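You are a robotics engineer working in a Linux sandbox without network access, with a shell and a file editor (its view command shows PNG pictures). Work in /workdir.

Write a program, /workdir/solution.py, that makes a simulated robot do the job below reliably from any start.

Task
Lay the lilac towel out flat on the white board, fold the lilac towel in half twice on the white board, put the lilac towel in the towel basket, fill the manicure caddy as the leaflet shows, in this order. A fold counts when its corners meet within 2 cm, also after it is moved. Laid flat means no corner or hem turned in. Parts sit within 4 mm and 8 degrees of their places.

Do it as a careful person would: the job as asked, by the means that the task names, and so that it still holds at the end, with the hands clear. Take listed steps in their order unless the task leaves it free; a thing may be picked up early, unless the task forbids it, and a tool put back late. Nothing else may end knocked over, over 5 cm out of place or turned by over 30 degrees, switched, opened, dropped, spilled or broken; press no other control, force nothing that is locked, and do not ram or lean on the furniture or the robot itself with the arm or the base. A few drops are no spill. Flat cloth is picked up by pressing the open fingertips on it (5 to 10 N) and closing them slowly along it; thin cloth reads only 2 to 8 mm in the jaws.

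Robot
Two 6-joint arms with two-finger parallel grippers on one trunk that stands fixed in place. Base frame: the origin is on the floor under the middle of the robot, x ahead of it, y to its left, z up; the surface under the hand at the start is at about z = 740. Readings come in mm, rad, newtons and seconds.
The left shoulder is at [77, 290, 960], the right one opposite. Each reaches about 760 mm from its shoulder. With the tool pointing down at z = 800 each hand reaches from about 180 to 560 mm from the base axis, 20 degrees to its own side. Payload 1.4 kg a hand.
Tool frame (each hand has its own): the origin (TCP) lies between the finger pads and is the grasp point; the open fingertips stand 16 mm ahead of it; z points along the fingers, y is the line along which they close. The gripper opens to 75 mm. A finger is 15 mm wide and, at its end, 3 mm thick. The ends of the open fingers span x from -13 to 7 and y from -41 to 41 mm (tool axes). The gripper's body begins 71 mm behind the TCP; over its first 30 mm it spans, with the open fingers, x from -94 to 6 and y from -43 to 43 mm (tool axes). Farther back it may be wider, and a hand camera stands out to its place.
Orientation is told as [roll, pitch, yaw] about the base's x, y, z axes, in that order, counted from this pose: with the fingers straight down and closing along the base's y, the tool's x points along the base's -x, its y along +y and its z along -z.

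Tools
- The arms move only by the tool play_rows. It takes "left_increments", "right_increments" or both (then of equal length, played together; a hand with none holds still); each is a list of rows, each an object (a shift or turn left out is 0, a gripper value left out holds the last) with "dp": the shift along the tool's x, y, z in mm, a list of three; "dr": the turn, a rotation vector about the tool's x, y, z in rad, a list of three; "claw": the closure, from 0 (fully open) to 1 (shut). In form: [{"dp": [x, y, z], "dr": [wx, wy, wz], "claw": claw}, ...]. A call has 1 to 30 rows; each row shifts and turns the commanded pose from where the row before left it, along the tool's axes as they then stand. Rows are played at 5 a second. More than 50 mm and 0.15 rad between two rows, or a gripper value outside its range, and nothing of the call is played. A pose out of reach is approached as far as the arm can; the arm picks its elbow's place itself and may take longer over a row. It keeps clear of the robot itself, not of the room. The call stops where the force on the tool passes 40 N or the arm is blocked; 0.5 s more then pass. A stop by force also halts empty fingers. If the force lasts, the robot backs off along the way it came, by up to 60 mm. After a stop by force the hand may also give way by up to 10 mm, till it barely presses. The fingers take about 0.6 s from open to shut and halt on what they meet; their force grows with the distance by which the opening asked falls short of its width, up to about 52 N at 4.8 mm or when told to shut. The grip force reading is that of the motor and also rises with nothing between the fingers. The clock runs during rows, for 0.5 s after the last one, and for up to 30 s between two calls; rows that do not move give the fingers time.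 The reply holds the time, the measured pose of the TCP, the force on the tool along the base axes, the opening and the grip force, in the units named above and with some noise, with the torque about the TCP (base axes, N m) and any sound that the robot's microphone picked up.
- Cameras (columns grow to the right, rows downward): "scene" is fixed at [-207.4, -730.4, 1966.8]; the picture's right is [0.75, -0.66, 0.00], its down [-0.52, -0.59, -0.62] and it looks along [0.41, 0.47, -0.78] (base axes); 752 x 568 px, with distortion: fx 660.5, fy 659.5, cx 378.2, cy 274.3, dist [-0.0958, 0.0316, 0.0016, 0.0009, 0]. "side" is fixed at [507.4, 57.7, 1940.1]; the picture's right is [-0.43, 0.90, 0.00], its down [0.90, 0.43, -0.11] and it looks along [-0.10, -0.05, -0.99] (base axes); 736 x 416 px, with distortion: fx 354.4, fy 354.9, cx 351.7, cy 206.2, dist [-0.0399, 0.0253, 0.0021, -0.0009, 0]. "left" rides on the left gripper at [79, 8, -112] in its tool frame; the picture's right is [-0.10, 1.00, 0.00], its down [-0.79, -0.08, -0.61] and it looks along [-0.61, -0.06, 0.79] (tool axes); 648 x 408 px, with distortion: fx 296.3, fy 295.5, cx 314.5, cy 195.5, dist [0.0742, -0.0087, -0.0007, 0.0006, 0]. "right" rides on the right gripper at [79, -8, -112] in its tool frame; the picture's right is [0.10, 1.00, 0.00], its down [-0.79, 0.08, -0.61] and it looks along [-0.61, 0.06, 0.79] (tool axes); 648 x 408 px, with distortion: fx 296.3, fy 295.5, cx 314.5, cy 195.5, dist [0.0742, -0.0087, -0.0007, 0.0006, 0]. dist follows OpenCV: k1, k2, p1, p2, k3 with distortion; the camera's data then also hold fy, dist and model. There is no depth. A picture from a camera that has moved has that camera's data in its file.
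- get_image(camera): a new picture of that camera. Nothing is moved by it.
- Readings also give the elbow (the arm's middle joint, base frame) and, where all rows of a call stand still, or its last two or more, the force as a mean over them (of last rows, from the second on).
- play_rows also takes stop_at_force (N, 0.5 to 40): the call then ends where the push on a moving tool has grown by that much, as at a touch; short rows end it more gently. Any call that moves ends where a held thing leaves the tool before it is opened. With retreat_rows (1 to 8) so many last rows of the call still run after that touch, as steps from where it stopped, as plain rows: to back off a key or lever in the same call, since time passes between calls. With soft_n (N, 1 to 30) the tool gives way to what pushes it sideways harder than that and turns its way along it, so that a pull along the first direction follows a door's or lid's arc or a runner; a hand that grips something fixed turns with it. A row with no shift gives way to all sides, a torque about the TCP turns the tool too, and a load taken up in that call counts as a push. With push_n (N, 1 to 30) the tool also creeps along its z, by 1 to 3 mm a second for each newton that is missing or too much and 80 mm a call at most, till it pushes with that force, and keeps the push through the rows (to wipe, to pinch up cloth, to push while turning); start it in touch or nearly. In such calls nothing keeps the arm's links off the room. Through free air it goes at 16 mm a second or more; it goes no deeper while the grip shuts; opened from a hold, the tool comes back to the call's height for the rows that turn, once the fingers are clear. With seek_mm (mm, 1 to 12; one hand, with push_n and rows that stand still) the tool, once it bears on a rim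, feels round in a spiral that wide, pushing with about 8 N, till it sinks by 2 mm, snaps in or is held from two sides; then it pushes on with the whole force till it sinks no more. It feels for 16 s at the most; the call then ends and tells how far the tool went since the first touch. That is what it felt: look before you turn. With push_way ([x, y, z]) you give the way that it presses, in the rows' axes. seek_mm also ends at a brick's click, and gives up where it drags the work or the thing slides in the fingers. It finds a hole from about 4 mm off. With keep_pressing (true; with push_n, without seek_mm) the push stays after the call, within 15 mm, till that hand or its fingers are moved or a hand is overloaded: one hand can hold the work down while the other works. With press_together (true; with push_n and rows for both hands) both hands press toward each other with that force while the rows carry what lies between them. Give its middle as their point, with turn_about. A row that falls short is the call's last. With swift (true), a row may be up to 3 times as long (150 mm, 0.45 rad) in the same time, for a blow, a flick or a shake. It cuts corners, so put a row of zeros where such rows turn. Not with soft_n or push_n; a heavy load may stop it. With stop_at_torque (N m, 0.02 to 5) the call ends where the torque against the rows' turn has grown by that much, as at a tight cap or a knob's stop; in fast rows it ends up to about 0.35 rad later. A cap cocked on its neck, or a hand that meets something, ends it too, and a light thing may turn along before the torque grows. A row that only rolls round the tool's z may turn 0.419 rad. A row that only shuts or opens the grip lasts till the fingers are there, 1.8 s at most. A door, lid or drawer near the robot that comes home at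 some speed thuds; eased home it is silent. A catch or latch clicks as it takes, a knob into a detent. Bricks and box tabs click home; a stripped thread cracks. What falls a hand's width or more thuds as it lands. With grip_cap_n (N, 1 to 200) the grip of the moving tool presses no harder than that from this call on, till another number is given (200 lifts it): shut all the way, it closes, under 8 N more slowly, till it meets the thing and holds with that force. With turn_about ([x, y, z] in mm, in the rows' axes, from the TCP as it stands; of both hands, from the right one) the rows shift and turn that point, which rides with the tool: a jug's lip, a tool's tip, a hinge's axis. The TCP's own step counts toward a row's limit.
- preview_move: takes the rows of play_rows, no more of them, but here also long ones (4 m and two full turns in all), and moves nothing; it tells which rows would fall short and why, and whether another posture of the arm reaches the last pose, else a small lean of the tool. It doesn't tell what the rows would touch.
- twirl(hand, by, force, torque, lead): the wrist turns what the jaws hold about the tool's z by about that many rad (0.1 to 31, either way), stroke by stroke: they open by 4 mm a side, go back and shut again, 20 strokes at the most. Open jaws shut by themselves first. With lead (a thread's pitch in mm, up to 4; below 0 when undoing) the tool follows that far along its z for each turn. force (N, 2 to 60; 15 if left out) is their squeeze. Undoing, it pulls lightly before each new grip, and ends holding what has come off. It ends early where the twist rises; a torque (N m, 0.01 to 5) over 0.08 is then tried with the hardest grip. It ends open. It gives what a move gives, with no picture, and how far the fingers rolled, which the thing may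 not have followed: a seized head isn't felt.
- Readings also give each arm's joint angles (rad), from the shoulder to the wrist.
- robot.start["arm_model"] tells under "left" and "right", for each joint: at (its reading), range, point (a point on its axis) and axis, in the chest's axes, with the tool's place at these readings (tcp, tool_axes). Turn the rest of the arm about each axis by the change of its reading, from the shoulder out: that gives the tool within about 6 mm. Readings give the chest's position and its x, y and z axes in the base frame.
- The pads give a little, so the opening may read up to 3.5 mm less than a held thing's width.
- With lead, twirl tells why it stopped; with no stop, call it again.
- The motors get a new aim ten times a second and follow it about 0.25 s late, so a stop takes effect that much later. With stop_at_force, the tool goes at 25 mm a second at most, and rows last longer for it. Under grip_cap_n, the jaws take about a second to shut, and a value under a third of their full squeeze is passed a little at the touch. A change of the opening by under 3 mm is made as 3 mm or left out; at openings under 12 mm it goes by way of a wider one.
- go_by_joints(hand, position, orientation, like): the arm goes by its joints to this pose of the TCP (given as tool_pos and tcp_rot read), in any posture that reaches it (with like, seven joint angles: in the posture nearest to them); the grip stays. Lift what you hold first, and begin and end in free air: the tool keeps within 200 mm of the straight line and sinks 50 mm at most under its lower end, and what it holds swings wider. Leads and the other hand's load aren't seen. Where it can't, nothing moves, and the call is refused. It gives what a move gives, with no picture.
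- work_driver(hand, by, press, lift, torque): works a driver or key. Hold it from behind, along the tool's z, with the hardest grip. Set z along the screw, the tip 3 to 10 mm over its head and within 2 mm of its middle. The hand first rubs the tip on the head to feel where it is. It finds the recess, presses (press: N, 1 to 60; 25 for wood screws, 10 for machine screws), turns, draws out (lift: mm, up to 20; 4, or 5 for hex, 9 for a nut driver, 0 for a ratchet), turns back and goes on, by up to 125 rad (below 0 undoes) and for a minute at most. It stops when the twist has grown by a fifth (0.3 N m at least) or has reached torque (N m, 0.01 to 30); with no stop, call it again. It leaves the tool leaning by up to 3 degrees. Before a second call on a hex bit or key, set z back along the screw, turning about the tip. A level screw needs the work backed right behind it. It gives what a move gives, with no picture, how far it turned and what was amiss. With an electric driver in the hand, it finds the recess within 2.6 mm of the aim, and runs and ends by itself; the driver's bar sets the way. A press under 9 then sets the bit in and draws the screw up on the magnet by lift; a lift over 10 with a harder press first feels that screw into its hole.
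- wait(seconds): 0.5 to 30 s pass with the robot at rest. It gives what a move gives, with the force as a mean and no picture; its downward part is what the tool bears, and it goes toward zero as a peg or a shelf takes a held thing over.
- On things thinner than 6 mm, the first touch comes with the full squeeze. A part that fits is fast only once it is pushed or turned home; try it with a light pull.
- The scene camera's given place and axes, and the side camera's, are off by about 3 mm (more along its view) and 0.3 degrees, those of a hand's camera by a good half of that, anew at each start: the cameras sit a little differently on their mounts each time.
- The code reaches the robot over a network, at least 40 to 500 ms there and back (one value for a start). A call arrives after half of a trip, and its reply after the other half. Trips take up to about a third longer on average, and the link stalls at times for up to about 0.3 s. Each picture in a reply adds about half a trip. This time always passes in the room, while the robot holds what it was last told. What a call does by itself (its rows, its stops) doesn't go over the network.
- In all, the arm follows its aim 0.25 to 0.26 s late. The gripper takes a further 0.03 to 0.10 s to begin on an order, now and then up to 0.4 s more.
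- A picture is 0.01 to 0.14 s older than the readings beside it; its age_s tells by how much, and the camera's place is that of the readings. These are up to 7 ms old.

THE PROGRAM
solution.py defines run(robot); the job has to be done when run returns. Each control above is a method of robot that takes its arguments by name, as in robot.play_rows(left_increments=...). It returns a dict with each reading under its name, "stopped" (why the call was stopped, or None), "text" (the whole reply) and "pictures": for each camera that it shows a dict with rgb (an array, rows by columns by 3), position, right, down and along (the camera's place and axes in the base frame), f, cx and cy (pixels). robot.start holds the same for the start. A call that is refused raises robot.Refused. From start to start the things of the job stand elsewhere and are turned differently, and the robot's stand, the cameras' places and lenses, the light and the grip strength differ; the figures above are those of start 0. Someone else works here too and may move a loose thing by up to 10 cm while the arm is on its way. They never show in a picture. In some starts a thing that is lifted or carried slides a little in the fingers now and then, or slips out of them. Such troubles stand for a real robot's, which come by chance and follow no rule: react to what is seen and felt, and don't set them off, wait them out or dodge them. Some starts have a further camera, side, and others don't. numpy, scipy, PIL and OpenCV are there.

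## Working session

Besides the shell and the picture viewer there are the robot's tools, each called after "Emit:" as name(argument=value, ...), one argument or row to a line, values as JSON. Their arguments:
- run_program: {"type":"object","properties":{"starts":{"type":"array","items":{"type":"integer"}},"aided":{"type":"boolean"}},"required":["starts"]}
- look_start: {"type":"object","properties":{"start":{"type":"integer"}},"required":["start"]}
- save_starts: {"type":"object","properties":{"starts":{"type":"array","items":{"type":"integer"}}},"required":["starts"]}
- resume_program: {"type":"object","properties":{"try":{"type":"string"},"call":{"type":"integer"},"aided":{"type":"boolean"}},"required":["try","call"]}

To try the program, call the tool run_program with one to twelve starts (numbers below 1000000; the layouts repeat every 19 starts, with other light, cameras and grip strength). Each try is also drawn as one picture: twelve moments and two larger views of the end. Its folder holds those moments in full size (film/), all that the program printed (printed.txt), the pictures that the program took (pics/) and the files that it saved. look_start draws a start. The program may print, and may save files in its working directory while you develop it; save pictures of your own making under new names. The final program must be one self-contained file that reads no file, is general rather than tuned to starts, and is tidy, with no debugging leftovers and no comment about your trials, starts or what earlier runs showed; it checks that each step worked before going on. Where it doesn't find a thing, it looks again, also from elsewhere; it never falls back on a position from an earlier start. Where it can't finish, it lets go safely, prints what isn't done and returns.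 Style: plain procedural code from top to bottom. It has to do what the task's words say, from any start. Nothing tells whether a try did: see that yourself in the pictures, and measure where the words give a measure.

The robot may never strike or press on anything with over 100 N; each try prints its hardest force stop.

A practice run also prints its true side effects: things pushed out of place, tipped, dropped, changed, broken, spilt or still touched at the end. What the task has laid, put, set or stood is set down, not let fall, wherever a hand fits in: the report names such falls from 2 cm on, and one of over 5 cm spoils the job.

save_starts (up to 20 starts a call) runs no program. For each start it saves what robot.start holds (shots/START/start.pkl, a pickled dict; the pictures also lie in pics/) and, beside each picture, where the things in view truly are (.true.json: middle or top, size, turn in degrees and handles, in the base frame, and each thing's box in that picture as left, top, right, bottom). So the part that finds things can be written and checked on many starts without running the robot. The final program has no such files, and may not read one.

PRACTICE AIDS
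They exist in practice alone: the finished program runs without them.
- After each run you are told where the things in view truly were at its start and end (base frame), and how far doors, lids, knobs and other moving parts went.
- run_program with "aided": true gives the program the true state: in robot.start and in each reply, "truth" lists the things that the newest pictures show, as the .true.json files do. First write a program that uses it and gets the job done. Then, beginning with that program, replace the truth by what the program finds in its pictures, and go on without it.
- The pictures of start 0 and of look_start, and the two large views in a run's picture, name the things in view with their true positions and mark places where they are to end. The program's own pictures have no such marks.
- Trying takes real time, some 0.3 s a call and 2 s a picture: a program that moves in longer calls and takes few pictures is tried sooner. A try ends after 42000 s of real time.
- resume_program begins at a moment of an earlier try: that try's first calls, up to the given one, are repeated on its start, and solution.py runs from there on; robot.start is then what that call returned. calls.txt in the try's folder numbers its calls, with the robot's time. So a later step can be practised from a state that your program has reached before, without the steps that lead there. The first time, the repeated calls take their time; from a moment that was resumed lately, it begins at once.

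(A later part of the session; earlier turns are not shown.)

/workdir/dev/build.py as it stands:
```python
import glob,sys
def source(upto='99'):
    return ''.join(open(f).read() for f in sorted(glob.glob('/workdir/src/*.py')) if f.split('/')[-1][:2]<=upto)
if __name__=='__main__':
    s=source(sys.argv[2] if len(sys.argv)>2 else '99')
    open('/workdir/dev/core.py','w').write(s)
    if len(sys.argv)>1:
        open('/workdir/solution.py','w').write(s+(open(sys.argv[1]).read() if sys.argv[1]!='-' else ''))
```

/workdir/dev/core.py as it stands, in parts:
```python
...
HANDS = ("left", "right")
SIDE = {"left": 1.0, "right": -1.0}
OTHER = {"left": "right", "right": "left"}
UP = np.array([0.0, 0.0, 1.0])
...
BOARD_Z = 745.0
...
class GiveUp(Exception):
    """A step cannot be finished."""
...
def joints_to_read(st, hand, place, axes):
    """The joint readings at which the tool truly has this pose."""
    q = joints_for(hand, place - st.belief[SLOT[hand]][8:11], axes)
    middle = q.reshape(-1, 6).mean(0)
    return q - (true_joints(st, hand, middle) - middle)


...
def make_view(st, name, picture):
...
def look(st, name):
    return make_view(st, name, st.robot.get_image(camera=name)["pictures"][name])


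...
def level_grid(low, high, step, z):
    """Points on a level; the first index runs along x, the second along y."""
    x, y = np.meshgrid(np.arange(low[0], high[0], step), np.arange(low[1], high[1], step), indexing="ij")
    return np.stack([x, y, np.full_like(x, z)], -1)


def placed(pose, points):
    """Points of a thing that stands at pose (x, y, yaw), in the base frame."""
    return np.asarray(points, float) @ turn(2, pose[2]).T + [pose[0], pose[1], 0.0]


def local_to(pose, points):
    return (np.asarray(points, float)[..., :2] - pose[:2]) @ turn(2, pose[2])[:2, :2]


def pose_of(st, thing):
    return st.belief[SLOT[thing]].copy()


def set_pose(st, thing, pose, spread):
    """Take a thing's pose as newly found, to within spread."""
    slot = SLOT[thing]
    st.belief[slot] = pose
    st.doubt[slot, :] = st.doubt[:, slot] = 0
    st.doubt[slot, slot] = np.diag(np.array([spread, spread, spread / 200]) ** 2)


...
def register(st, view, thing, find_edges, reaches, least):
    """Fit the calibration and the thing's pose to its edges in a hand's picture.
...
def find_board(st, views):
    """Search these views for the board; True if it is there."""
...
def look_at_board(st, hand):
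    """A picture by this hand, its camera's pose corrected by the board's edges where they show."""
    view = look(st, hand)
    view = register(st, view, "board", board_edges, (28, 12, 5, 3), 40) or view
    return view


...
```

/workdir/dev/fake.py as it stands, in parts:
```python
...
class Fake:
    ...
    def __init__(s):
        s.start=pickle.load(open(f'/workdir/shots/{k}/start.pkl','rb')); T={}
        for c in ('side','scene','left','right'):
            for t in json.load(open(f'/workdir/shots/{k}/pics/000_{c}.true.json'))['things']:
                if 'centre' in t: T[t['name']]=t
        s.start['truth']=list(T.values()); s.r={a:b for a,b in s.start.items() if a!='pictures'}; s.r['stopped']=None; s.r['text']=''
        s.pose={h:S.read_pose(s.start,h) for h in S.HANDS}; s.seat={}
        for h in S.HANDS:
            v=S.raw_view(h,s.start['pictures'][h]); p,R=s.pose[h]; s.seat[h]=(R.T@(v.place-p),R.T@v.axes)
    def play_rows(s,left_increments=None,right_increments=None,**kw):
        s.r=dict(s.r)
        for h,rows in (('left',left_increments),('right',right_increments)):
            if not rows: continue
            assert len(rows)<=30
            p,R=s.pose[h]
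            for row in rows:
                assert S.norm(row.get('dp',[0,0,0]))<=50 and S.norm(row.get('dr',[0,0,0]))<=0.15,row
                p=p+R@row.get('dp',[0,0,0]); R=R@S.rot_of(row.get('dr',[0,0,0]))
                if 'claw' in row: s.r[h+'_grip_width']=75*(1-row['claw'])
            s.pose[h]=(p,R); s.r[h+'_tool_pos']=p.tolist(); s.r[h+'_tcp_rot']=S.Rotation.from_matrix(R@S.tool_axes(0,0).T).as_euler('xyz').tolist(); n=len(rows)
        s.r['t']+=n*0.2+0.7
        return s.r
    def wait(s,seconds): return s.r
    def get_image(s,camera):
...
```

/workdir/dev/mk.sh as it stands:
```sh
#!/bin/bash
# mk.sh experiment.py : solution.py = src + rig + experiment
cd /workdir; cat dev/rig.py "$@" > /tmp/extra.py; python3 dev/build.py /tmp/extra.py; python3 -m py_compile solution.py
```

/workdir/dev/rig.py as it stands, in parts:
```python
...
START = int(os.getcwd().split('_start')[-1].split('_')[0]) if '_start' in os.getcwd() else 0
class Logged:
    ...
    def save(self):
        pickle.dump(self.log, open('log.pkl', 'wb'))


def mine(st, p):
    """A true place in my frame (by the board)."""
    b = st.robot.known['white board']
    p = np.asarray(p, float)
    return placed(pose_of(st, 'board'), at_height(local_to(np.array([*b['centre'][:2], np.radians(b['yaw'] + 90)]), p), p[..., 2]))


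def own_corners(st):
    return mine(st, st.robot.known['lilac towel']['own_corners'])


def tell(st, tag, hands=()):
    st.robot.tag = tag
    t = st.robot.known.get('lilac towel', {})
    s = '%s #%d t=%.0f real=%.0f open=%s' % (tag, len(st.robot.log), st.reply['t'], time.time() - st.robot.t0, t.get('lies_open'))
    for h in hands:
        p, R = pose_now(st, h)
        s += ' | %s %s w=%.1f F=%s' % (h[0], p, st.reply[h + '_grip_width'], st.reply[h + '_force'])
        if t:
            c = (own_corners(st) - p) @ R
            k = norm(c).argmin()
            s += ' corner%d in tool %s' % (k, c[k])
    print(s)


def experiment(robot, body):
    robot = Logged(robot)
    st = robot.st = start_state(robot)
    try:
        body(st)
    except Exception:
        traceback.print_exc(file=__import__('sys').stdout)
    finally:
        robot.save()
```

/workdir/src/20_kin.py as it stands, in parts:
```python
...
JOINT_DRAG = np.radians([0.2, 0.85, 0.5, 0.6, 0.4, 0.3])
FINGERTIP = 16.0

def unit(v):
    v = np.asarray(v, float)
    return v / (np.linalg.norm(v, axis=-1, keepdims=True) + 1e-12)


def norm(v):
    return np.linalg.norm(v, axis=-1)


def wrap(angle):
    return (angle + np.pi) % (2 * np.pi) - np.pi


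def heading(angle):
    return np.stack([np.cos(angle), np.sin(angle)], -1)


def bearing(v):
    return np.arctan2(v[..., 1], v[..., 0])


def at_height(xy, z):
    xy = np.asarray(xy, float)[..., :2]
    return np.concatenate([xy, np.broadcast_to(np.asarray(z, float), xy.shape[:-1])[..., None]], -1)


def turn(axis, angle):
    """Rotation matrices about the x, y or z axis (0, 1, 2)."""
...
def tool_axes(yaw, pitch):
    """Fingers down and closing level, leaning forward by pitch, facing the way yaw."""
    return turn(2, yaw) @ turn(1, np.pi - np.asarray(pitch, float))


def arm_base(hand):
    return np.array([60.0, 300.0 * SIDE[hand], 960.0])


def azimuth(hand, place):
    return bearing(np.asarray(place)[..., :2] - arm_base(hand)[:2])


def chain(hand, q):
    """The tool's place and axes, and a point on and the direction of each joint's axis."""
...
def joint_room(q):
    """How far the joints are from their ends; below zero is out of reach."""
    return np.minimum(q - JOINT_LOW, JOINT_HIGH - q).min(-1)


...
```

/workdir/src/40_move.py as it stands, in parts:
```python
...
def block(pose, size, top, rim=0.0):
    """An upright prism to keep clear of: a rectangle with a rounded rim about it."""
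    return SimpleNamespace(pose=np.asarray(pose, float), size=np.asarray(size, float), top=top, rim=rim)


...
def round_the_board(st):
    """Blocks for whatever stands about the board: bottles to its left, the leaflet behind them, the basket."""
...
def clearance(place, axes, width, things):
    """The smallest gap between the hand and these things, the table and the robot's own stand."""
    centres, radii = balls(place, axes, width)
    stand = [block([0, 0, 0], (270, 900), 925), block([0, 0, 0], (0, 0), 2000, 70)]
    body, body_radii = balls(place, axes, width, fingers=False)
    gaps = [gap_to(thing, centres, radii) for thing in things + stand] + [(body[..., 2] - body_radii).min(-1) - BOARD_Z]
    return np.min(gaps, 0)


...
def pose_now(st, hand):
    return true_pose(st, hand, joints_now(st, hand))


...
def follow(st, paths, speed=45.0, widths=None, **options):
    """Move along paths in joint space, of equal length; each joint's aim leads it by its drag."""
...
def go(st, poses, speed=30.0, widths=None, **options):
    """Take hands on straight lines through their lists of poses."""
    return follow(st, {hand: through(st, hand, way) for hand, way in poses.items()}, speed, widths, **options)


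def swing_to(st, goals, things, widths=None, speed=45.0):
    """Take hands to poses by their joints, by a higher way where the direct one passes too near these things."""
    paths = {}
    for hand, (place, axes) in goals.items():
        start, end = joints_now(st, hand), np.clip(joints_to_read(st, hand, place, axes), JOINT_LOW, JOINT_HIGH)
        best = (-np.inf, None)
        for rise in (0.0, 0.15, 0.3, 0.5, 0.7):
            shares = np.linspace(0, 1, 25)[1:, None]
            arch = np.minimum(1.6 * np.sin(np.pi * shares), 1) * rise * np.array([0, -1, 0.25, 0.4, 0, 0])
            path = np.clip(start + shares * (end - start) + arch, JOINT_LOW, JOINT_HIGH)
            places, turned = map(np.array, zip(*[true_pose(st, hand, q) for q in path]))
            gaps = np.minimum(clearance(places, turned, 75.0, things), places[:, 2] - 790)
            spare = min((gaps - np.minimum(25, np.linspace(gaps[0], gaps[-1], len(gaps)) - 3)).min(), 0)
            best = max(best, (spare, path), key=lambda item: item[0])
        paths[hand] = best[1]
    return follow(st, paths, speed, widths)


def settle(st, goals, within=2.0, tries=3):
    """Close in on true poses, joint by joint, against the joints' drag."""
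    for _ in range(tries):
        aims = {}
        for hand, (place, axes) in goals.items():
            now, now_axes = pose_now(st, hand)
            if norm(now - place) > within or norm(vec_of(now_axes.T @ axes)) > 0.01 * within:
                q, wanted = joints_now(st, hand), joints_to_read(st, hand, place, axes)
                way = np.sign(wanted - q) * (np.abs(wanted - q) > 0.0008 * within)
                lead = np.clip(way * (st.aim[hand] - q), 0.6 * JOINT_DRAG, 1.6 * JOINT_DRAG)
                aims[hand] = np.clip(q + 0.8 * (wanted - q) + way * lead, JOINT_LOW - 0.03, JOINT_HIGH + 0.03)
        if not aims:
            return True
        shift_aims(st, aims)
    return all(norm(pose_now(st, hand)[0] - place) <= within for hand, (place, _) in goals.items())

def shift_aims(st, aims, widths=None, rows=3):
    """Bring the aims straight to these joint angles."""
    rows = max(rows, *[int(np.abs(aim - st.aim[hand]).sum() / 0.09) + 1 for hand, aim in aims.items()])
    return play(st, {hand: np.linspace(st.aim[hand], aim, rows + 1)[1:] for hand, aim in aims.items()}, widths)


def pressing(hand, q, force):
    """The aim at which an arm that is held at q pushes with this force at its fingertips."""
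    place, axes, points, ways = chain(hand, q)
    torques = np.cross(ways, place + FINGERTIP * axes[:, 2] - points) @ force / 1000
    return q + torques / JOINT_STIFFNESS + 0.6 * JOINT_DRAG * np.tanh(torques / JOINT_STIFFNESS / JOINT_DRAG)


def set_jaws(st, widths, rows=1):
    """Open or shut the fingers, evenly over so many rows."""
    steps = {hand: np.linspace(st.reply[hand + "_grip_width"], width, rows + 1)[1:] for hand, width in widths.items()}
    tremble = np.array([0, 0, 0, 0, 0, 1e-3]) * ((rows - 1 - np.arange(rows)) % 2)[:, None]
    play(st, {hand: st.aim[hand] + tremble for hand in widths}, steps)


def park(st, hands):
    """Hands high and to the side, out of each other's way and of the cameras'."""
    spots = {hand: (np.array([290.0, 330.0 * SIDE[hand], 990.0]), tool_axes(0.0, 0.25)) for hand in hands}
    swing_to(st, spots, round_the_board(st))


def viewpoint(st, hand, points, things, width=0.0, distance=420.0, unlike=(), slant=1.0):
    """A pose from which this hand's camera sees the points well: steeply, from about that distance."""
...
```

View /workdir/v/m1.png

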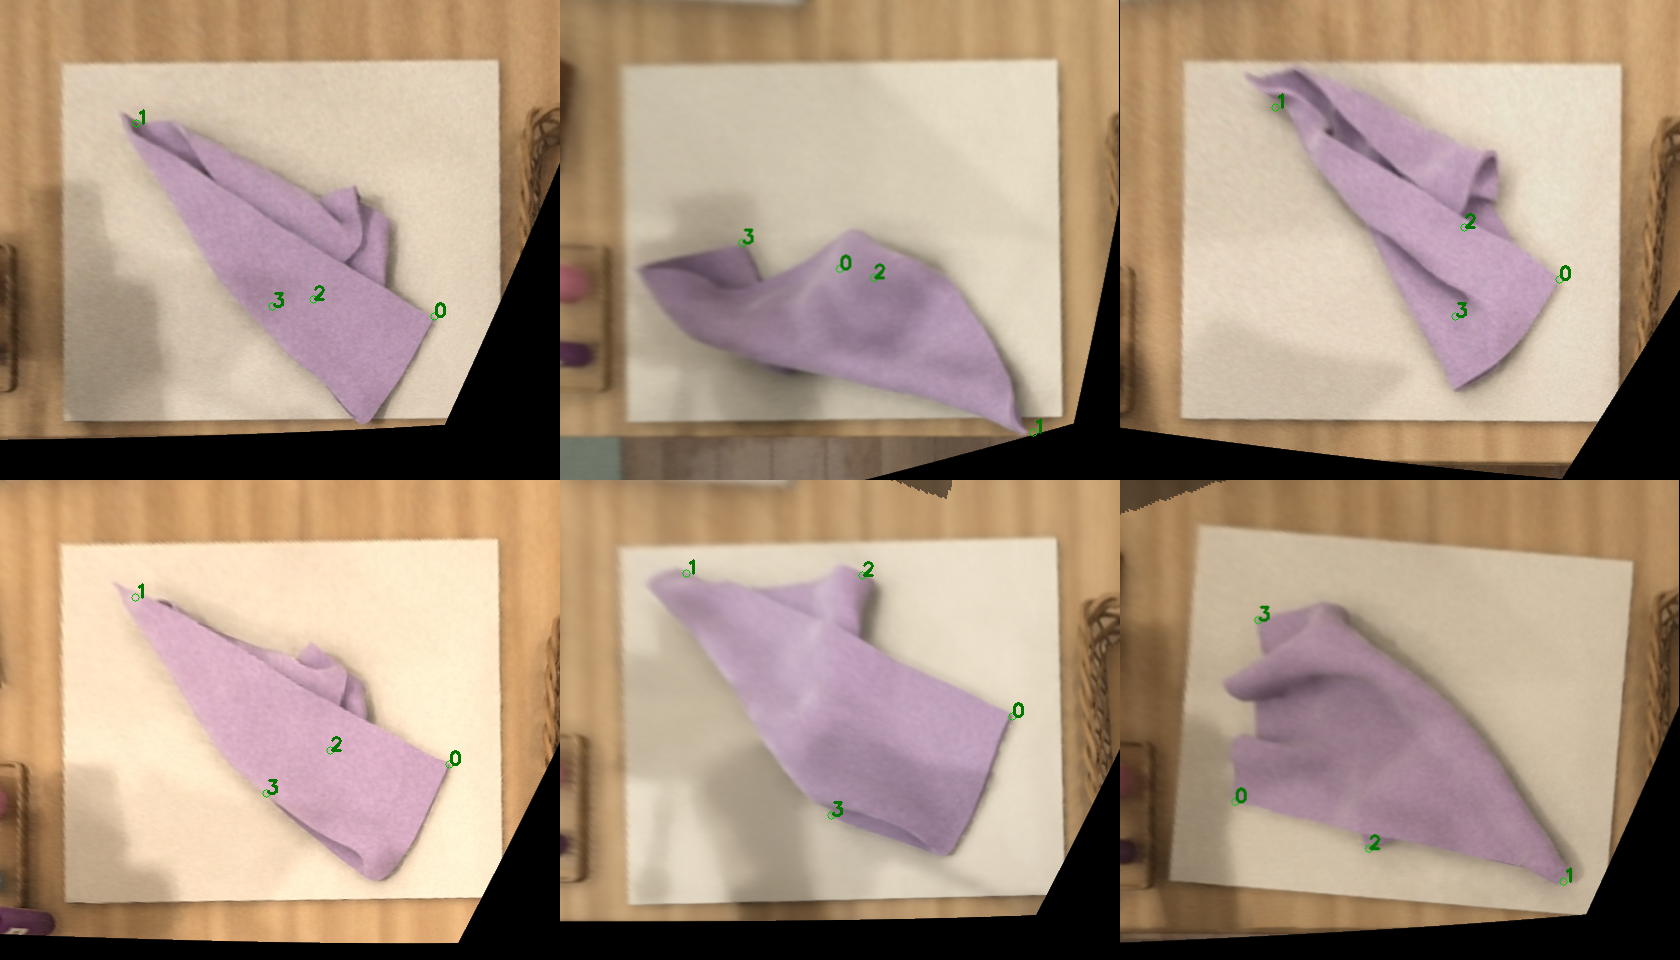

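```bash
cd /workdir; python3 - <<'E'
s=open('/workdir/src/40_move.py').read()
s=s.replace("""        paths[hand] = best[1]
    return follow(st, paths, speed, widths)
""","""        paths[hand] = best[1]
    arrived = follow(st, paths, speed, widths)
    for hand in goals:
        if arrived and st.adrift[hand]:
            anchor(st, hand)
    return arrived


def anchor(st, hand):
    \"\"\"After a stop the commanded pose is only roughly known: set it anew.\"\"\"
    place, axes = chain(hand, st.aim[hand])[:2]
    angles = Rotation.from_matrix(axes @ tool_axes(0.0, 0.0).T).as_euler("xyz")
    try:
        st.reply = st.robot.go_by_joints(hand=hand, position=place.tolist(), orientation=angles.tolist(),
                                         like=st.reply[hand + "_joint angles"])
        st.adrift[hand] = bool(st.reply["stopped"])
    except st.robot.Refused:
        pass
""")
s=s.replace("""def pressing(hand""","""def tip_pose(tip, axes):
    return tip - axes @ FINGERTIP, axes


def tip_now(st, hand):
    place, axes = pose_now(st, hand)
    return place + axes @ FINGERTIP


def least_costly(st, hand, tip, axes, cost, things, width, room=0.05):
    \"\"\"Of these axes, the least costly with which the fingertips get to tip: (cost, pose), or (inf, None).\"\"\"
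    place = tip - axes @ FINGERTIP
    q = joints_to_read(st, hand, place, axes)
    cost = np.where(joint_room(q) > room, cost + np.maximum(0.85 - q[:, 2], 0), np.inf)
    fit = np.isfinite(cost)
    cost[fit] += np.where(clearance(place[fit], axes[fit], width, things) > 5, 0, np.inf)
    best = cost.argmin()
    return cost[best], (place[best], axes[best]) if np.isfinite(cost[best]) else None


def leaning(st, hand, tip, axes, things, width=5.0):
    \"\"\"The pose nearest to these axes that has the fingertips at tip, or as near to it as the arm reaches.\"\"\"
    spin, lean = [grid.ravel() for grid in np.meshgrid(np.arange(-12, 13) * 0.15, np.arange(-10, 29) * 0.05)]
    facing = turn(2, azimuth(hand, tip))
    choices = facing @ turn(1, -lean) @ facing.T @ turn(2, spin) @ axes
    easy = arm_base(hand) + 400 * facing[:, 0]
    for share in np.linspace(0, 1, 21):
        pose = least_costly(st, hand, tip + share * (easy - tip) * [1, 1, 0], choices, np.abs(lean) + 1.5 * np.abs(spin), things, width)[1]
        if pose is not None:
            return pose
    raise GiveUp("the arm does not get there")


def pressing(hand""").replace("place + FINGERTIP * axes[:, 2] - points","place + axes @ FINGERTIP - points")
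s=s.replace("stand = [block([0, 0, 0], (270, 900), 925)","stand = [block([0, 0, 0], (250, 900), 925)")
open('/workdir/src/40_move.py','w').write(s)
s=open('/workdir/src/20_kin.py').read()
s=s.replace("FINGERTIP = 16.0","FINGERTIP = np.array([4.0, 0.0, 16.0])")
open('/workdir/src/20_kin.py','w').write(s)
E
cat >> dev/rig.py <<'E'

def say(*a):
    with open('res.txt', 'a') as f: print(*a, file=f)
print_ = print

E
sed -i 's/^    print(s)$/    say(s)/; s/print(.   !! call., len/say("   !! call", len/' dev/rig.py
sed -i "s/r\['text'\]\[:200\].split('.n')\[0\])/[l for l in r['text'].split(chr(10)) if 'reach' in l])/" dev/rig.py
sed -i "s/^    robot = Logged(robot)$/    pickle.dump({k: ({c: {**p, 'rgb': np.zeros(p['rgb'].shape, np.uint8)} for c, p in v.items() if c in HANDS} if k == 'pictures' else v) for k, v in robot.start.items()}, open('start.pkl', 'wb'))\n    robot = Logged(robot)/" dev/rig.py
cat > dev/e2.py <<'E'
def board_points(st):
    return placed(pose_of(st,'board'),level_grid((-200,-240),(201,241),80,745).reshape(-1,3))
def survey(st, hands):
    views=[]
    for h in hands:
        swing_to(st,{h:viewpoint(st,h,board_points(st),round_the_board(st))},round_the_board(st),{h:0.0})
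        views.append(look_at_board(st,h))
        park(st,[h])
    return views
def level_pose(st,h,spot,closing,width,spins=(0.0,),like=None):
    spin,side,pitch=[g.ravel() for g in np.meshgrid(np.array(spins),[-1,1],np.arange(-6,22)*0.05)]
    axes=tool_axes(bearing(closing)+spin+side*np.pi/2,pitch)
    cost=np.abs(pitch-0.35)+1.5*np.abs(spin)
    if like is not None: cost=cost+3*(axes[:,:,1]@like[:,1]<0)
    return least_costly(st,h,at_height(spot,BOARD_Z),axes,cost,round_the_board(st),width,0.07)
def pinch(st,poses,widths,force=7.0,rows=8,pics=False):
    things=round_the_board(st)
    above={h:leaning(st,h,p+R@FINGERTIP+75*UP,R,things,widths[h]) for h,(p,R) in poses.items()}
    swing_to(st,above,things,widths)
    for h in poses: look_at_board(st,h)
    near={h:(p+14*UP,R) for h,(p,R) in poses.items()}
    go(st,{h:[near[h]] for h in poses},18); e0={h:pose_now(st,h)[0]-near[h][0] for h in poses}
    settle(st,near,2.5,2); say('  near',e0,{h:pose_now(st,h)[0]-near[h][0] for h in poses})
    go(st,{h:[(p+3*UP,R)] for h,(p,R) in poses.items()},8)
    shift_aims(st,{h:pressing(h,joints_to_read(st,h,p+2*UP,R),-(force[h] if isinstance(force,dict) else force)*UP) for h,(p,R) in poses.items()},rows=3)
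    say('  pressed',{h:(pose_now(st,h)[0]-poses[h][0],st.reply[h+'_force'][2]) for h in poses})
    if pics:
        for h in poses: look(st,h)
    set_jaws(st,{h:0.0 for h in poses},rows)
def release(st,hands,back,width=35.0):
    things=round_the_board(st)
    set_jaws(st,{h:width for h in hands},2)
    way={}
    for h in hands:
        p,R=pose_now(st,h); way[h]=[(p+22*UP+np.r_[back[h],0]*14,R),leaning(st,h,tip_now(st,h)+90*UP+np.r_[back[h],0]*20,R,things)]
    go(st,way,25)
def one_hand(st):
    h='right'; B=pose_of(st,'board'); things=round_the_board(st)
    for attempt in range(3):
        c=own_corners(st)[1]; d=heading(np.radians(22)+B[2])
        pinch(st,{h:level_pose(st,h,c[:2]+18*d,heading(bearing(d)+np.pi/2),60)[1]},{h:60.0})
        p,R=pose_now(st,h); ok=go(st,{h:[(p+30*UP,R),(p+100*UP,R)]},25); tell(st,'lift1',[h])
        if ok and st.reply[h+'_grip_width']>0.8: break
    a,b=placed(B,[-100,-150,0]),placed(B,[70,160,0])
    way=[leaning(st,h,at_height(a+(b-a)*s,z),R,things) for s,z in ((0,1155),(0.1,1075),(0.5,915),(0.85,790),(1,757))]
    go(st,{h:way[:1]},40); go(st,{h:way[1:]},30); tell(st,'laid1',[h])
    release(st,[h],{h:unit((b-a)[:2])*0}); park(st,[h])
def two_hands(st,pair,away):
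    B=pose_of(st,'board'); things=round_the_board(st); C=own_corners(st)
    i,j=sorted(pair,key=lambda n:-C[n][1]); tips={'left':C[i],'right':C[j]}
    centre=mine(st,st.robot.known['lilac towel']['centre']); poses={}; inward={}
    for h in HANDS:
        e=unit((tips[OTHER[h]]-tips[h])[:2]); n=np.array([-e[1],e[0]]); n*=np.sign(n@(centre-tips[h])[:2])
        d=unit(e+n) if tips[h][2]<750.5 else unit((centre-tips[h])[:2]); inward[h]=d
        best=(np.inf,None)
        for phi,depth in ((90,18),(68,19),(112,19),(45,24),(135,24),(0,20)):
            e2=heading(bearing(d)+np.radians(phi)); spot=tips[h][:2]+depth*d+(e2*np.sign(e2@d)*5 if phi in(45,135) else 0)
            c,P=level_pose(st,h,spot,e2,60); c+=abs(phi-90)/150
            if c<best[0]: best=(c,P,phi)
        poses[h]=best[1]; say('  pinch',h,best[2],best[0])
    pinch(st,poses,{h:60.0 for h in HANDS})
    now={h:pose_now(st,h) for h in HANDS}; span=tip_now(st,'left')-tip_now(st,'right'); half=norm(span)/2
    ok=go(st,{h:[(p+25*UP,R),leaning(st,h,tip_now(st,h)+100*UP,R,things)] for h,(p,R) in now.items()},25); tell(st,'lift2',HANDS)
    if not ok or min(st.reply[h+'_grip_width'] for h in HANDS)<0.8:
        go(st,{h:[(p+15*UP,R)] for h,(p,R) in now.items()},25); release(st,HANDS,{h:np.zeros(2) for h in HANDS}); park(st,HANDS); return False
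    spin=turn(2,wrap(B[2]+np.pi/2-bearing(span))); axes={h:spin@now[h][1] for h in HANDS}
    xc=np.clip((450-B[0])*0.35,-25,25); sg=-1 if away else 1
    def at(x,z,half): return {h:leaning(st,h,placed(B,[xc+sg*x,SIDE[h]*half,z]),axes[h],things) for h in HANDS}
    def path(*pts): 
        ps=[at(*p) for p in pts]; return {h:[p[h] for p in ps] for h in HANDS}
    go(st,path((60,1075,half-10)),35); tell(st,'hang',HANDS)
    for k in range(6):
        want=at(60,1075,half+8*k); go(st,{h:[want[h]] for h in HANDS},10)
        say('  stretch',round(2*(half+8*k)),round(norm(tip_now(st,'left')-tip_now(st,'right')),1),st.reply['left_force'],st.reply['right_force'],[st.reply[h+'_grip_width'] for h in HANDS])
        if 2*(half+8*k)-norm(tip_now(st,'left')-tip_now(st,'right'))>14: break
    half=norm(tip_now(st,'left')-tip_now(st,'right'))/2+1; say(own_corners(st).round().tolist()); look(st,'scene')
    go(st,path((150,1050,half)),30)
    go(st,path((135,1005,half),(30,915,half),(-75,810,half),(-115,768,half)),25)
    end={h:level_pose(st,h,placed(B,[xc-sg*130,SIDE[h]*half,0]),axes[h][:,1],35,np.arange(-10,11)*0.1,axes[h])[1] for h in HANDS}
    go(st,{h:[(end[h][0]+6*UP,end[h][1])] for h in HANDS},12); tell(st,'laid2',HANDS)
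    release(st,HANDS,{h:-sg*heading(B[2]) for h in HANDS}); park(st,HANDS); return True
def flat(st):
    C=own_corners(st); s=norm(C-np.roll(C,1,0))
    return st.robot.known['lilac towel']['lies_open']>0.93 and s.min()>265 and np.sort(s)[2]>345
def flat_test(st,rng,far):
    B=pose_of(st,'board'); things=round_the_board(st); C=own_corners(st); L=local_to(B,C); poses={}; widths={}; force={}; info={}; inward={}
    for h in HANDS:
        n=np.argmax(L@[1 if far else -1,SIDE[h]]); e1,e2=unit((C[(n+1)%4]-C[n])[:2]),unit((C[n-1]-C[n])[:2]); d=unit(e1+e2)
        for _ in range(40):
            phi=rng.choice([0,22,45,45,68,90,90,112,135,135,158]); D=rng.choice([14,22,30]); w=rng.choice([48.,60.,74.]); m=rng.choice([9,9,9,-6]); F=rng.choice([4.,7.,10.])
            e=heading(bearing(d)+np.radians(phi)); e*=np.sign(e@d+1e-6); s=np.arange(-80,80,0.5)
            pts=D*d+s[:,None]*e; on=s[(pts@e1>0)&(pts@e2>0)]
            mid=min(on[0]-m+w/2,(on[0]+on[-1])/2)
            c,P=level_pose(st,h,C[n][:2]+D*d+mid*e,e,w)
            if c<0.9: break
        else: continue
        poses[h]=P; widths[h]=w; force[h]=F; inward[h]=d
        info[h]=dict(n=int(n),far=far,phi=int(phi),D=int(D),w=float(w),m=int(m),F=float(F),chord=float(on[-1]-on[0]),pitch=round(float(np.arcsin(-P[1][2,0])),2),facing=round(float(-P[1][:2,0]@d),2),z0=float(C[n][2]),c0=C[n])
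    if not poses: return
    pinch(st,poses,widths,force,pics=True); now={h:pose_now(st,h) for h in poses}
    ok=go(st,{h:[(p+25*UP+np.r_[inward[h],0]*3,R),leaning(st,h,tip_now(st,h)+75*UP+np.r_[inward[h],0]*25,R,things)] for h,(p,R) in now.items()},20)
    for h in poses:
        p,R=pose_now(st,h); c=(own_corners(st)[info[h]['n']]-p)@R; info[h].update(stop=st.reply['stopped'] is not None and h in st.reply['stopped'],grip=st.reply[h+'_grip_width'],held=c.round().tolist(),pic=len(st.robot.log)); look(st,h)
    goal={}
    for h,(p,R) in now.items():
        goal[h]=(at_height(info[h]['c0'][:2]+8*inward[h],BOARD_Z+5)-R@FINGERTIP,R)
    go(st,{h:[(p+22*UP+np.r_[inward[h],0]*5,R),(p,R)] for h,(p,R) in goal.items()},15)
    release(st,list(poses),{h:-inward[h] for h in poses})
    for h in poses:
        c=own_corners(st)[info[h]['n']]-info[h].pop('c0'); info[h].update(back=[round(float(c[:2]@inward[h])),round(float(norm(c[:2]))),round(float(c[2]))],open=st.robot.known['lilac towel']['lies_open']); say('TEST',h,info[h])
def body(st):
    robot=st.robot; rng=np.random.default_rng(START)
    views=[make_view(st,n,p) for n,p in robot.start['pictures'].items()]
    if not find_board(st,views):
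        b=robot.known['white board']; set_pose(st,'board',[*b['centre'][:2],np.radians(b['yaw']+90)],10)
    for v in views:
        if v.name in HANDS: register(st,v,'board',board_edges,(28,12,5,3),40)
    park(st,HANDS); survey(st,HANDS); tell(st,'surveyed')
    one_hand(st); survey(st,HANDS); tell(st,'state'); say(own_corners(st).round().tolist()); robot.save()
    for k in range(3):
        C=own_corners(st); pair=(0,1)
        if k and norm(C[2]-C[3])>340 and (norm(C[0]-C[1])<340 or C[2][0]+C[3][0]<C[0][0]+C[1][0]): pair=(2,3)
        two_hands(st,pair,away=START%2 if k==0 else C[list(pair),0].mean()>C[:,0].mean())
        survey(st,HANDS); tell(st,'state'); say(own_corners(st).round().tolist()); robot.save()
        if flat(st): break
    else: return
    for k in range(6):
        flat_test(st,rng,k%2); robot.save()
        if st.robot.known['lilac towel']['lies_open']<0.85: break
    park(st,HANDS); survey(st,['right'])
def run(robot): experiment(robot,body)
E
dev/mk.sh dev/e2.py; rm -rf /tmp/fake_start*; for k in 3 6; do python3 dev/fake.py $k; cat /tmp/fake_start$k/res.txt | cut -c1-200 | head -30; done
```

```text
surveyed #7 t=14 real=1 open=0.31
  near {'right': array([-3.3, -1.3, -8.5])} {'right': array([-1.8, -0.3, -4.4])}
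  pressed {'right': (array([-28.7, -11.5, -27.2]), 1.0)}
lift1 #16 t=29 real=1 open=0.31 | r [ 472.3 -133.9  842.6] w=0.0 F=[0.0, -0.4, 1.0] corner1 in tool [10.8  0.9 94.8]
  near {'right': array([-3.3, -1.3, -8.5])} {'right': array([-1.7, -0.7, -4.4])}
  pressed {'right': (array([-28.7, -11.5, -27.2]), 1.0)}
lift1 #25 t=42 real=1 open=0.31 | r [ 472.3 -133.9  842.6] w=0.0 F=[0.0, -0.4, 1.0] corner1 in tool [10.8  0.9 94.8]
  near {'right': array([-3.3, -1.3, -8.5])} {'right': array([-1.7, -0.7, -4.4])}
  pressed {'right': (array([-28.7, -11.5, -27.2]), 1.0)}
lift1 #34 t=56 real=1 open=0.31 | r [ 472.3 -133.9  842.6] w=0.0 F=[0.0, -0.4, 1.0] corner1 in tool [10.8  0.9 94.8]
laid1 #36 t=64 real=1 open=0.31 | r [597.7  73.4 766.6] w=0.0 F=[0.0, -0.4, 1.0] corner3 in tool [ 33.5 -62.5 -17.5]
state #45 t=84 real=1 open=0.31
[[500.0, -0.0, 748.0], [484.0, -129.0, 748.0], [646.0, -127.0, 748.0], [587.0, 4.0, 748.0]]
  pinch left 90 5.551115123125783e-17
  pinch right 90 5.551115123125783e-17
  near {'left': array([ 2.6, -0.3, -4.9]), 'right': array([-2.8, -2.4, -8.5])} {'left': array([-0.9,  0.3,  2. ]), 'right': array([-1.5, -1.1, -4.4])}
  pressed {'left': (array([-23.2,  16.5, -34.7]), -0.8), 'right': (array([-28. , -12.2, -27. ]), 1.0)}
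lift2 #55 t=100 real=1 open=0.31 | l [487.6   2.9 836.2] w=0.0 F=[0.1, 0.3, -0.8] corner0 in tool [16.3  9.1 87.2] | r [ 470.6 -130.3  842.7] w=0.0 F=[0.0, -0.4, 1.0] corner1 in tool [12.3 -9.1 94.4]
state #65 t=121 real=1 open=0.31
[[500.0, -0.0, 748.0], [484.0, -129.0, 748.0], [646.0, -127.0, 748.0], [587.0, 4.0, 748.0]]
  pinch left 90 5.551115123125783e-17
  pinch right 90 5.551115123125783e-17
  near {'left': array([ 2.6, -0.3, -4.9]), 'right': array([-2.8, -2.4, -8.5])} {'left': array([-0.9,  0.3,  2. ]), 'right': array([-1.5, -1.1, -4.4])}
  pressed {'left': (array([-23.2,  16.5, -34.7]), -0.8), 'right': (array([-28. , -12.2, -27. ]), 1.0)}
lift2 #75 t=137 real=1 open=0.31 | l [487.6   2.9 836.2] w=0.0 F=[0.1, 0.3, -0.8] corner0 in tool [16.3  9.1 87.2] | r [ 470.6 -130.3  842.7] w=0.0 F=[0.0, -0.4, 1.0] corner1 in tool [12.3 -9.1 94.4]
state #85 t=159 real=2 open=0.31
[[500.0, -0.0, 748.0], [484.0, -129.0, 748.0], [646.0, -127.0, 748.0], [587.0, 4.0, 748.0]]
  pinch left 90 5.551115123125783e-17
  pinch right 90 5.551115123125783e-17
  near {'left': array([ 2.6, -0.3, -4.9]), 'right': array([-2.8, -2.4, -8.5])} {'left': array([-0.9,  0.3,  2. ]), 'right': array([-1.5, -1.1, -4.4])}
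surveyed #7 t=14 real=1 open=0.31
  near {'right': array([-3.1, -2.4, -6.6])} {'right': array([-1.9, -1. , -3.5])}
  pressed {'right': (array([-21.3, -16.9, -16.7]), -0.6)}
lift1 #16 t=29 real=1 open=0.31 | r [319.2 -83.1 851.4] w=0.0 F=[0.0, 0.1, -0.6] corner1 in tool [ 19.8   9.4 101.6]
  near {'right': array([-3.2, -2.2, -6.6])} {'right': array([-1.9, -0.9, -3.5])}
  pressed {'right': (array([-21.3, -16.9, -16.7]), -0.6)}
lift1 #25 t=43 real=1 open=0.31 | r [319.2 -83.1 851.4] w=0.0 F=[0.0, 0.1, -0.6] corner1 in tool [ 19.8   9.4 101.6]
  near {'right': array([-3.2, -2.2, -6.6])} {'right': array([-1.9, -0.9, -3.5])}
  pressed {'right': (array([-21.3, -16.9, -16.7]), -0.6)}
lift1 #34 t=56 real=1 open=0.31 | r [319.2 -83.1 851.4] w=0.0 F=[0.0, 0.1, -0.6] corner1 in tool [ 19.8   9.4 101.6]
laid1 #36 t=64 real=1 open=0.31 | r [436.8 133.2 768.3] w=0.0 F=[0.0, 0.1, -0.6] corner3 in tool [ 42.6 -64.2  -2. ]
state #45 t=84 real=1 open=0.31
[[337.0, 54.0, 748.0], [324.0, -74.0, 748.0], [485.0, -68.0, 748.0], [424.0, 60.0, 748.0]]
  pinch left 90 5.551115123125783e-17
  pinch right 90 5.551115123125783e-17
  near {'left': array([-2.2,  3.4, -6.9]), 'right': array([-3.1, -2.4, -6.6])} {'left': array([-1.2,  1.7, -3.6]), 'right': array([-1.8, -1. , -3.4])}
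  pressed {'left': (array([-21.5,  17.4, -18.2]), -1.0), 'right': (array([-21.1, -17.9, -16.9]), -0.6)}
lift2 #55 t=99 real=1 open=0.31 | l [327.1  57.4 850.1] w=0.0 F=[-0.5, 0.2, -1.0] corner0 in tool [ 18.4   7.4 100.7] | r [316.9 -79.8 851.2] w=0.0 F=[0.0, 0.1, -0.6] corner1 in tool [ 17.9   0.6 102.
state #65 t=120 real=1 open=0.31
[[337.0, 54.0, 748.0], [324.0, -74.0, 748.0], [485.0, -68.0, 748.0], [424.0, 60.0, 748.0]]
  pinch left 90 5.551115123125783e-17
  pinch right 90 5.551115123125783e-17
  near {'left': array([-2.2,  3.4, -6.9]), 'right': array([-3.1, -2.4, -6.6])} {'left': array([-1.2,  1.7, -3.6]), 'right': array([-1.8, -1. , -3.4])}
  pressed {'left': (array([-21.5,  17.4, -18.2]), -1.0), 'right': (array([-21.1, -17.9, -16.9]), -0.6)}
lift2 #75 t=136 real=1 open=0.31 | l [327.1  57.4 850.1] w=0.0 F=[-0.5, 0.2, -1.0] corner0 in tool [ 18.4   7.4 100.7] | r [316.9 -79.8 851.2] w=0.0 F=[0.0, 0.1, -0.6] corner1 in tool [ 17.9   0.6 102
state #85 t=157 real=2 open=0.31
[[337.0, 54.0, 748.0], [324.0, -74.0, 748.0], [485.0, -68.0, 748.0], [424.0, 60.0, 748.0]]
  pinch left 90 5.551115123125783e-17
  pinch right 90 5.551115123125783e-17
  near {'left': array([-2.2,  3.4, -6.9]), 'right': array([-3.1, -2.4, -6.6])} {'left': array([-1.2,  1.7, -3.6]), 'right': array([-1.8, -1. , -3.4])}
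```

```bash
cd /workdir; python3 - <<'E'
s=open('dev/fake.py').read()
s=s.replace("=75*(1-row['claw'])","=max(2,75*(1-row['claw']))")
s=s.replace("        s.start['truth']=list","""        if os.environ.get('FLAT'):
            b=T['white board']['centre']; T['lilac towel'].update(lies_open=1.0,centre=[b[0],b[1],748],own_corners=[[b[0]+x,b[1]+y,748] for x,y in ((-140,180),(-140,-180),(140,-180),(140,180))])
        s.start['truth']=list""")
s=s.replace("    def wait(","    def go_by_joints(s,**k): return s.r\n    def wait(")
open('dev/fake.py','w').write(s)
E
rm -rf /tmp/fake_start*; for k in 3 6; do FLAT=1 python3 dev/fake.py $k; grep -v "near\|pressed\|stretch" /tmp/fake_start$k/res.txt | cut -c1-220 | head -24; done
```

```text
Traceback (most recent call last):
  File "/workdir/solution.py", line 771, in experiment
    body(st)
    ~~~~^^^^
  File "/workdir/solution.py", line 904, in body
    two_hands(st,pair,away=START%2 if k==0 else C[list(pair),0].mean()>C[:,0].mean())
    ~~~~~~~~~^^^^^^^^^^^^^^^^^^^^^^^^^^^^^^^^^^^^^^^^^^^^^^^^^^^^^^^^^^^^^^^^^^^^^^^^
  File "/workdir/solution.py", line 859, in two_hands
    go(st,path((135,1005,half),(30,915,half),(-75,810,half),(-115,768,half)),25)
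          ~~~~^^^^^^^^^^^^^^^^^^^^^^^^^^^^^^^^^^^^^^^^^^^^^^^^^^^^^^^^^^^^^^
  File "/workdir/solution.py", line 851, in path
    ps=[at(*p) for p in pts]; return {h:[p[h] for p in ps] for h in HANDS}
        ~~^^^^
  File "/workdir/solution.py", line 849, in at
    def at(x,z,half): return {h:leaning(st,h,placed(B,[xc+sg*x,SIDE[h]*half,z]),axes[h],things) for h in HANDS}
                                ~~~~~~~^^^^^^^^^^^^^^^^^^^^^^^^^^^^^^^^^^^^^^^^^^^^^^^^^^^^^^^^
  File "/workdir/solution.py", line 635, in leaning
    raise GiveUp("the arm does not get there")
sol.GiveUp: the arm does not get there
surveyed #7 t=14 real=0 open=1.0
lift1 #16 t=29 real=1 open=1.0 | r [ 375.8 -256.6  852.6] w=2.0 F=[0.0, -0.4, 1.0] corner1 in tool [ 19.1  -6.8 103.1]
laid1 #18 t=37 real=1 open=1.0 | r [597.6  73.  766.4] w=2.0 F=[0.0, -0.4, 1.0] corner3 in tool [-43.5 -12.6  68.2]
state #27 t=56 real=1 open=1.0
[[395.0, 101.0, 748.0], [386.0, -258.0, 748.0], [665.0, -265.0, 748.0], [675.0, 94.0, 748.0]]
  pinch left 112 0.29666666666666663
  pinch right 90 5.551115123125783e-17
lift2 #37 t=72 real=1 open=1.0 | l [395.4  95.1 850.7] w=2.0 F=[0.1, 0.3, -0.8] corner0 in tool [ 18.8   5.  101.1] | r [ 373.9 -251.9  853.2] w=2.0 F=[0.0, -0.4, 1.0] corner1 in tool [ 24.9 -17.  101.7]
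hang #38 t=75 real=1 open=1.0 | l [ 445.8   87.3 1086.4] w=2.0 F=[0.1, 0.3, -0.8] corner0 in tool [213.5   6.7 267.8] | r [ 438.6 -245.5 1087.7] w=2.0 F=[0.0, -0.4, 1.0] corner1 in tool [179.5  48.8 289.5]
[[395.0, 101.0, 748.0], [386.0, -258.0, 748.0], [665.0, -265.0, 748.0], [675.0, 94.0, 748.0]]
surveyed #7 t=14 real=1 open=1.0
lift1 #15 t=28 real=1 open=1.0 | r [ 242.  -197.2  860.9] w=2.0 F=[0.0, 0.1, -0.6] corner1 in tool [ 25.5   1.5 111.6]
laid1 #17 t=36 real=1 open=1.0 | r [436.8 132.9 768.3] w=2.0 F=[0.0, 0.1, -0.6] corner3 in tool [-62.8 -17.5  45.7]
state #26 t=55 real=1 open=1.0
[[232.0, 156.0, 748.0], [224.0, -203.0, 748.0], [504.0, -210.0, 748.0], [512.0, 150.0, 748.0]]
  pinch left 112 0.3466666666666666
  pinch right 90 0.09999999999999998
lift2 #36 t=71 real=1 open=1.0 | l [239.2 146.7 860.3] w=2.0 F=[-0.5, 0.2, -1.0] corner0 in tool [ 24.9   5.9 110.1] | r [ 223.3 -199.1  861. ] w=2.0 F=[0.0, 0.1, -0.6] corner1 in tool [ 25.5  -4.6 110. ]
hang #37 t=74 real=1 open=1.0 | l [ 450.9  139.5 1087. ] w=2.0 F=[-0.5, 0.2, -1.0] corner3 in tool [ 99.7  33.8 328.1] | r [ 448.6 -193.2 1087.1] w=2.0 F=[0.0, 0.1, -0.6] corner2 in tool [121.2  -7.7 321.8]
[[232.0, 156.0, 748.0], [224.0, -203.0, 748.0], [504.0, -210.0, 748.0], [512.0, 150.0, 748.0]]
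laid2 #47 t=91 real=1 open=1.0 | l [267.9 187.5 762.8] w=2.0 F=[-0.5, 0.2, -1.0] corner0 in tool [ -0.7 -47.5  14.9] | r [ 261.6 -239.8  765.6] w=2.0 F=[0.0, 0.1, -0.6] corner1 in tool [-25.9  46.2  16.2]
state #56 t=111 real=1 open=1.0
[[232.0, 156.0, 748.0], [224.0, -203.0, 748.0], [504.0, -210.0, 748.0], [512.0, 150.0, 748.0]]
TEST left {'n': 0, 'far': 0, 'phi': 68, 'D': 22, 'w': 60.0, 'm': 9, 'F': 10.0, 'chord': 56.0, 'pitch': 0.0, 'facing': 0.93, 'z0': 748.0, 'stop': False, 'grip': 2, 'held': [51.0, -13.0, 82.0], 'pic': 68, 'back': [0, 0, 0]
TEST right {'n': 1, 'far': 0, 'phi': 68, 'D': 22, 'w': 60.0, 'm': 9, 'F': 10.0, 'chord': 56.0, 'pitch': 0.05, 'facing': 0.93, 'z0': 748.0, 'stop': False, 'grip': 2, 'held': [48.0, -20.0, 83.0], 'pic': 69, 'back': [0, 0, 
TEST left {'n': 3, 'far': 1, 'phi': 45, 'D': 22, 'w': 60.0, 'm': 9, 'F': 10.0, 'chord': 95.0, 'pitch': 0.35, 'facing': -0.66, 'z0': 748.0, 'stop': False, 'grip': 2, 'held': [-55.0, 28.0, 76.0], 'pic': 85, 'back': [0, 0, 
TEST right {'n': 2, 'far': 1, 'phi': 45, 'D': 30, 'w': 74.0, 'm': 9, 'F': 4.0, 'chord': 100.5, 'pitch': 0.35, 'facing': 0.66, 'z0': 748.0, 'stop': False, 'grip': 2, 'held': [58.0, -60.0, 66.0], 'pic': 86, 'back': [0, 0, 
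TEST left {'n': 0, 'far': 0, 'phi': 90, 'D': 14, 'w': 74.0, 'm': -6, 'F': 10.0, 'chord': 27.0, 'pitch': 0.0, 'facing': 1.0, 'z0': 748.0, 'stop': False, 'grip': 2, 'held': [45.0, 6.0, 83.0], 'pic': 102, 'back': [0, 0, 0],
TEST right {'n': 1, 'far': 0, 'phi': 0, 'D': 30, 'w': 74.0, 'm': 9, 'F': 10.0, 'chord': 109.0, 'pitch': 0.35, 'facing': 0.0, 'z0': 748.0, 'stop': False, 'grip': 2, 'held': [20.0, -33.0, 85.0], 'pic': 103, 'back': [0, 0, 
TEST left {'n': 3, 'far': 1, 'phi': 135, 'D': 30, 'w': 48.0, 'm': 9, 'F': 4.0, 'chord': 100.5, 'pitch': 0.15, 'facing': -0.7, 'z0': 748.0, 'stop': False, 'grip': 2, 'held': [-26.0, -39.0, 86.0], 'pic': 119, 'back': [0, 0
TEST right {'n': 2, 'far': 1, 'phi': 45, 'D': 22, 'w': 74.0, 'm': 9, 'F': 7.0, 'chord': 95.0, 'pitch': 0.35, 'facing': 0.66, 'z0': 748.0, 'stop': False, 'grip': 2, 'held': [46.0, -70.0, 58.0], 'pic': 120, 'back': [0, 0, 
TEST left {'n': 0, 'far': 0, 'phi': 90, 'D': 22, 'w': 74.0, 'm': 9, 'F': 10.0, 'chord': 43.0, 'pitch': 0.0, 'facing': 1.0, 'z0': 748.0, 'stop': False, 'grip': 2, 'held': [52.0, 6.0, 82.0], 'pic': 136, 'back': [0, 0, 0], 
TEST right {'n': 1, 'far': 0, 'phi': 45, 'D': 22, 'w': 60.0, 'm': -6, 'F': 10.0, 'chord': 95.0, 'pitch': 0.0, 'facing': 0.71, 'z0': 748.0, 'stop': False, 'grip': 2, 'held': [39.0, -48.0, 84.0], 'pic': 137, 'back': [0, 0,
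TEST left {'n': 3, 'far': 1, 'phi': 135, 'D': 14, 'w': 48.0, 'm': -6, 'F': 7.0, 'chord': 89.0, 'pitch': 0.2, 'facing': -0.69, 'z0': 748.0, 'stop': False, 'grip': 2, 'held': [-16.0, -63.0, 76.0], 'pic': 153, 'back': [0, 0
```

```bash
cd /workdir; python3 - <<'E'
s=open('/workdir/src/40_move.py').read()
s=s.replace("easy = arm_base(hand) + 400 * facing[:, 0]","easy = arm_base(hand) + 400 * turn(2, azimuth(hand, pose_of(st, \"board\")))[:, 0]")
open('/workdir/src/40_move.py','w').write(s)
E
dev/mk.sh dev/e2.py; FLAT=1 python3 dev/fake.py 3
```

```text
Traceback (most recent call last):
  File "/workdir/solution.py", line 771, in experiment
    body(st)
    ~~~~^^^^
  File "/workdir/solution.py", line 904, in body
    two_hands(st,pair,away=START%2 if k==0 else C[list(pair),0].mean()>C[:,0].mean())
    ~~~~~~~~~^^^^^^^^^^^^^^^^^^^^^^^^^^^^^^^^^^^^^^^^^^^^^^^^^^^^^^^^^^^^^^^^^^^^^^^^
  File "/workdir/solution.py", line 861, in two_hands
    go(st,{h:[(end[h][0]+6*UP,end[h][1])] for h in HANDS},12); tell(st,'laid2',HANDS)
               ~~~~~~^^^
TypeError: 'NoneType' object is not subscriptable
```

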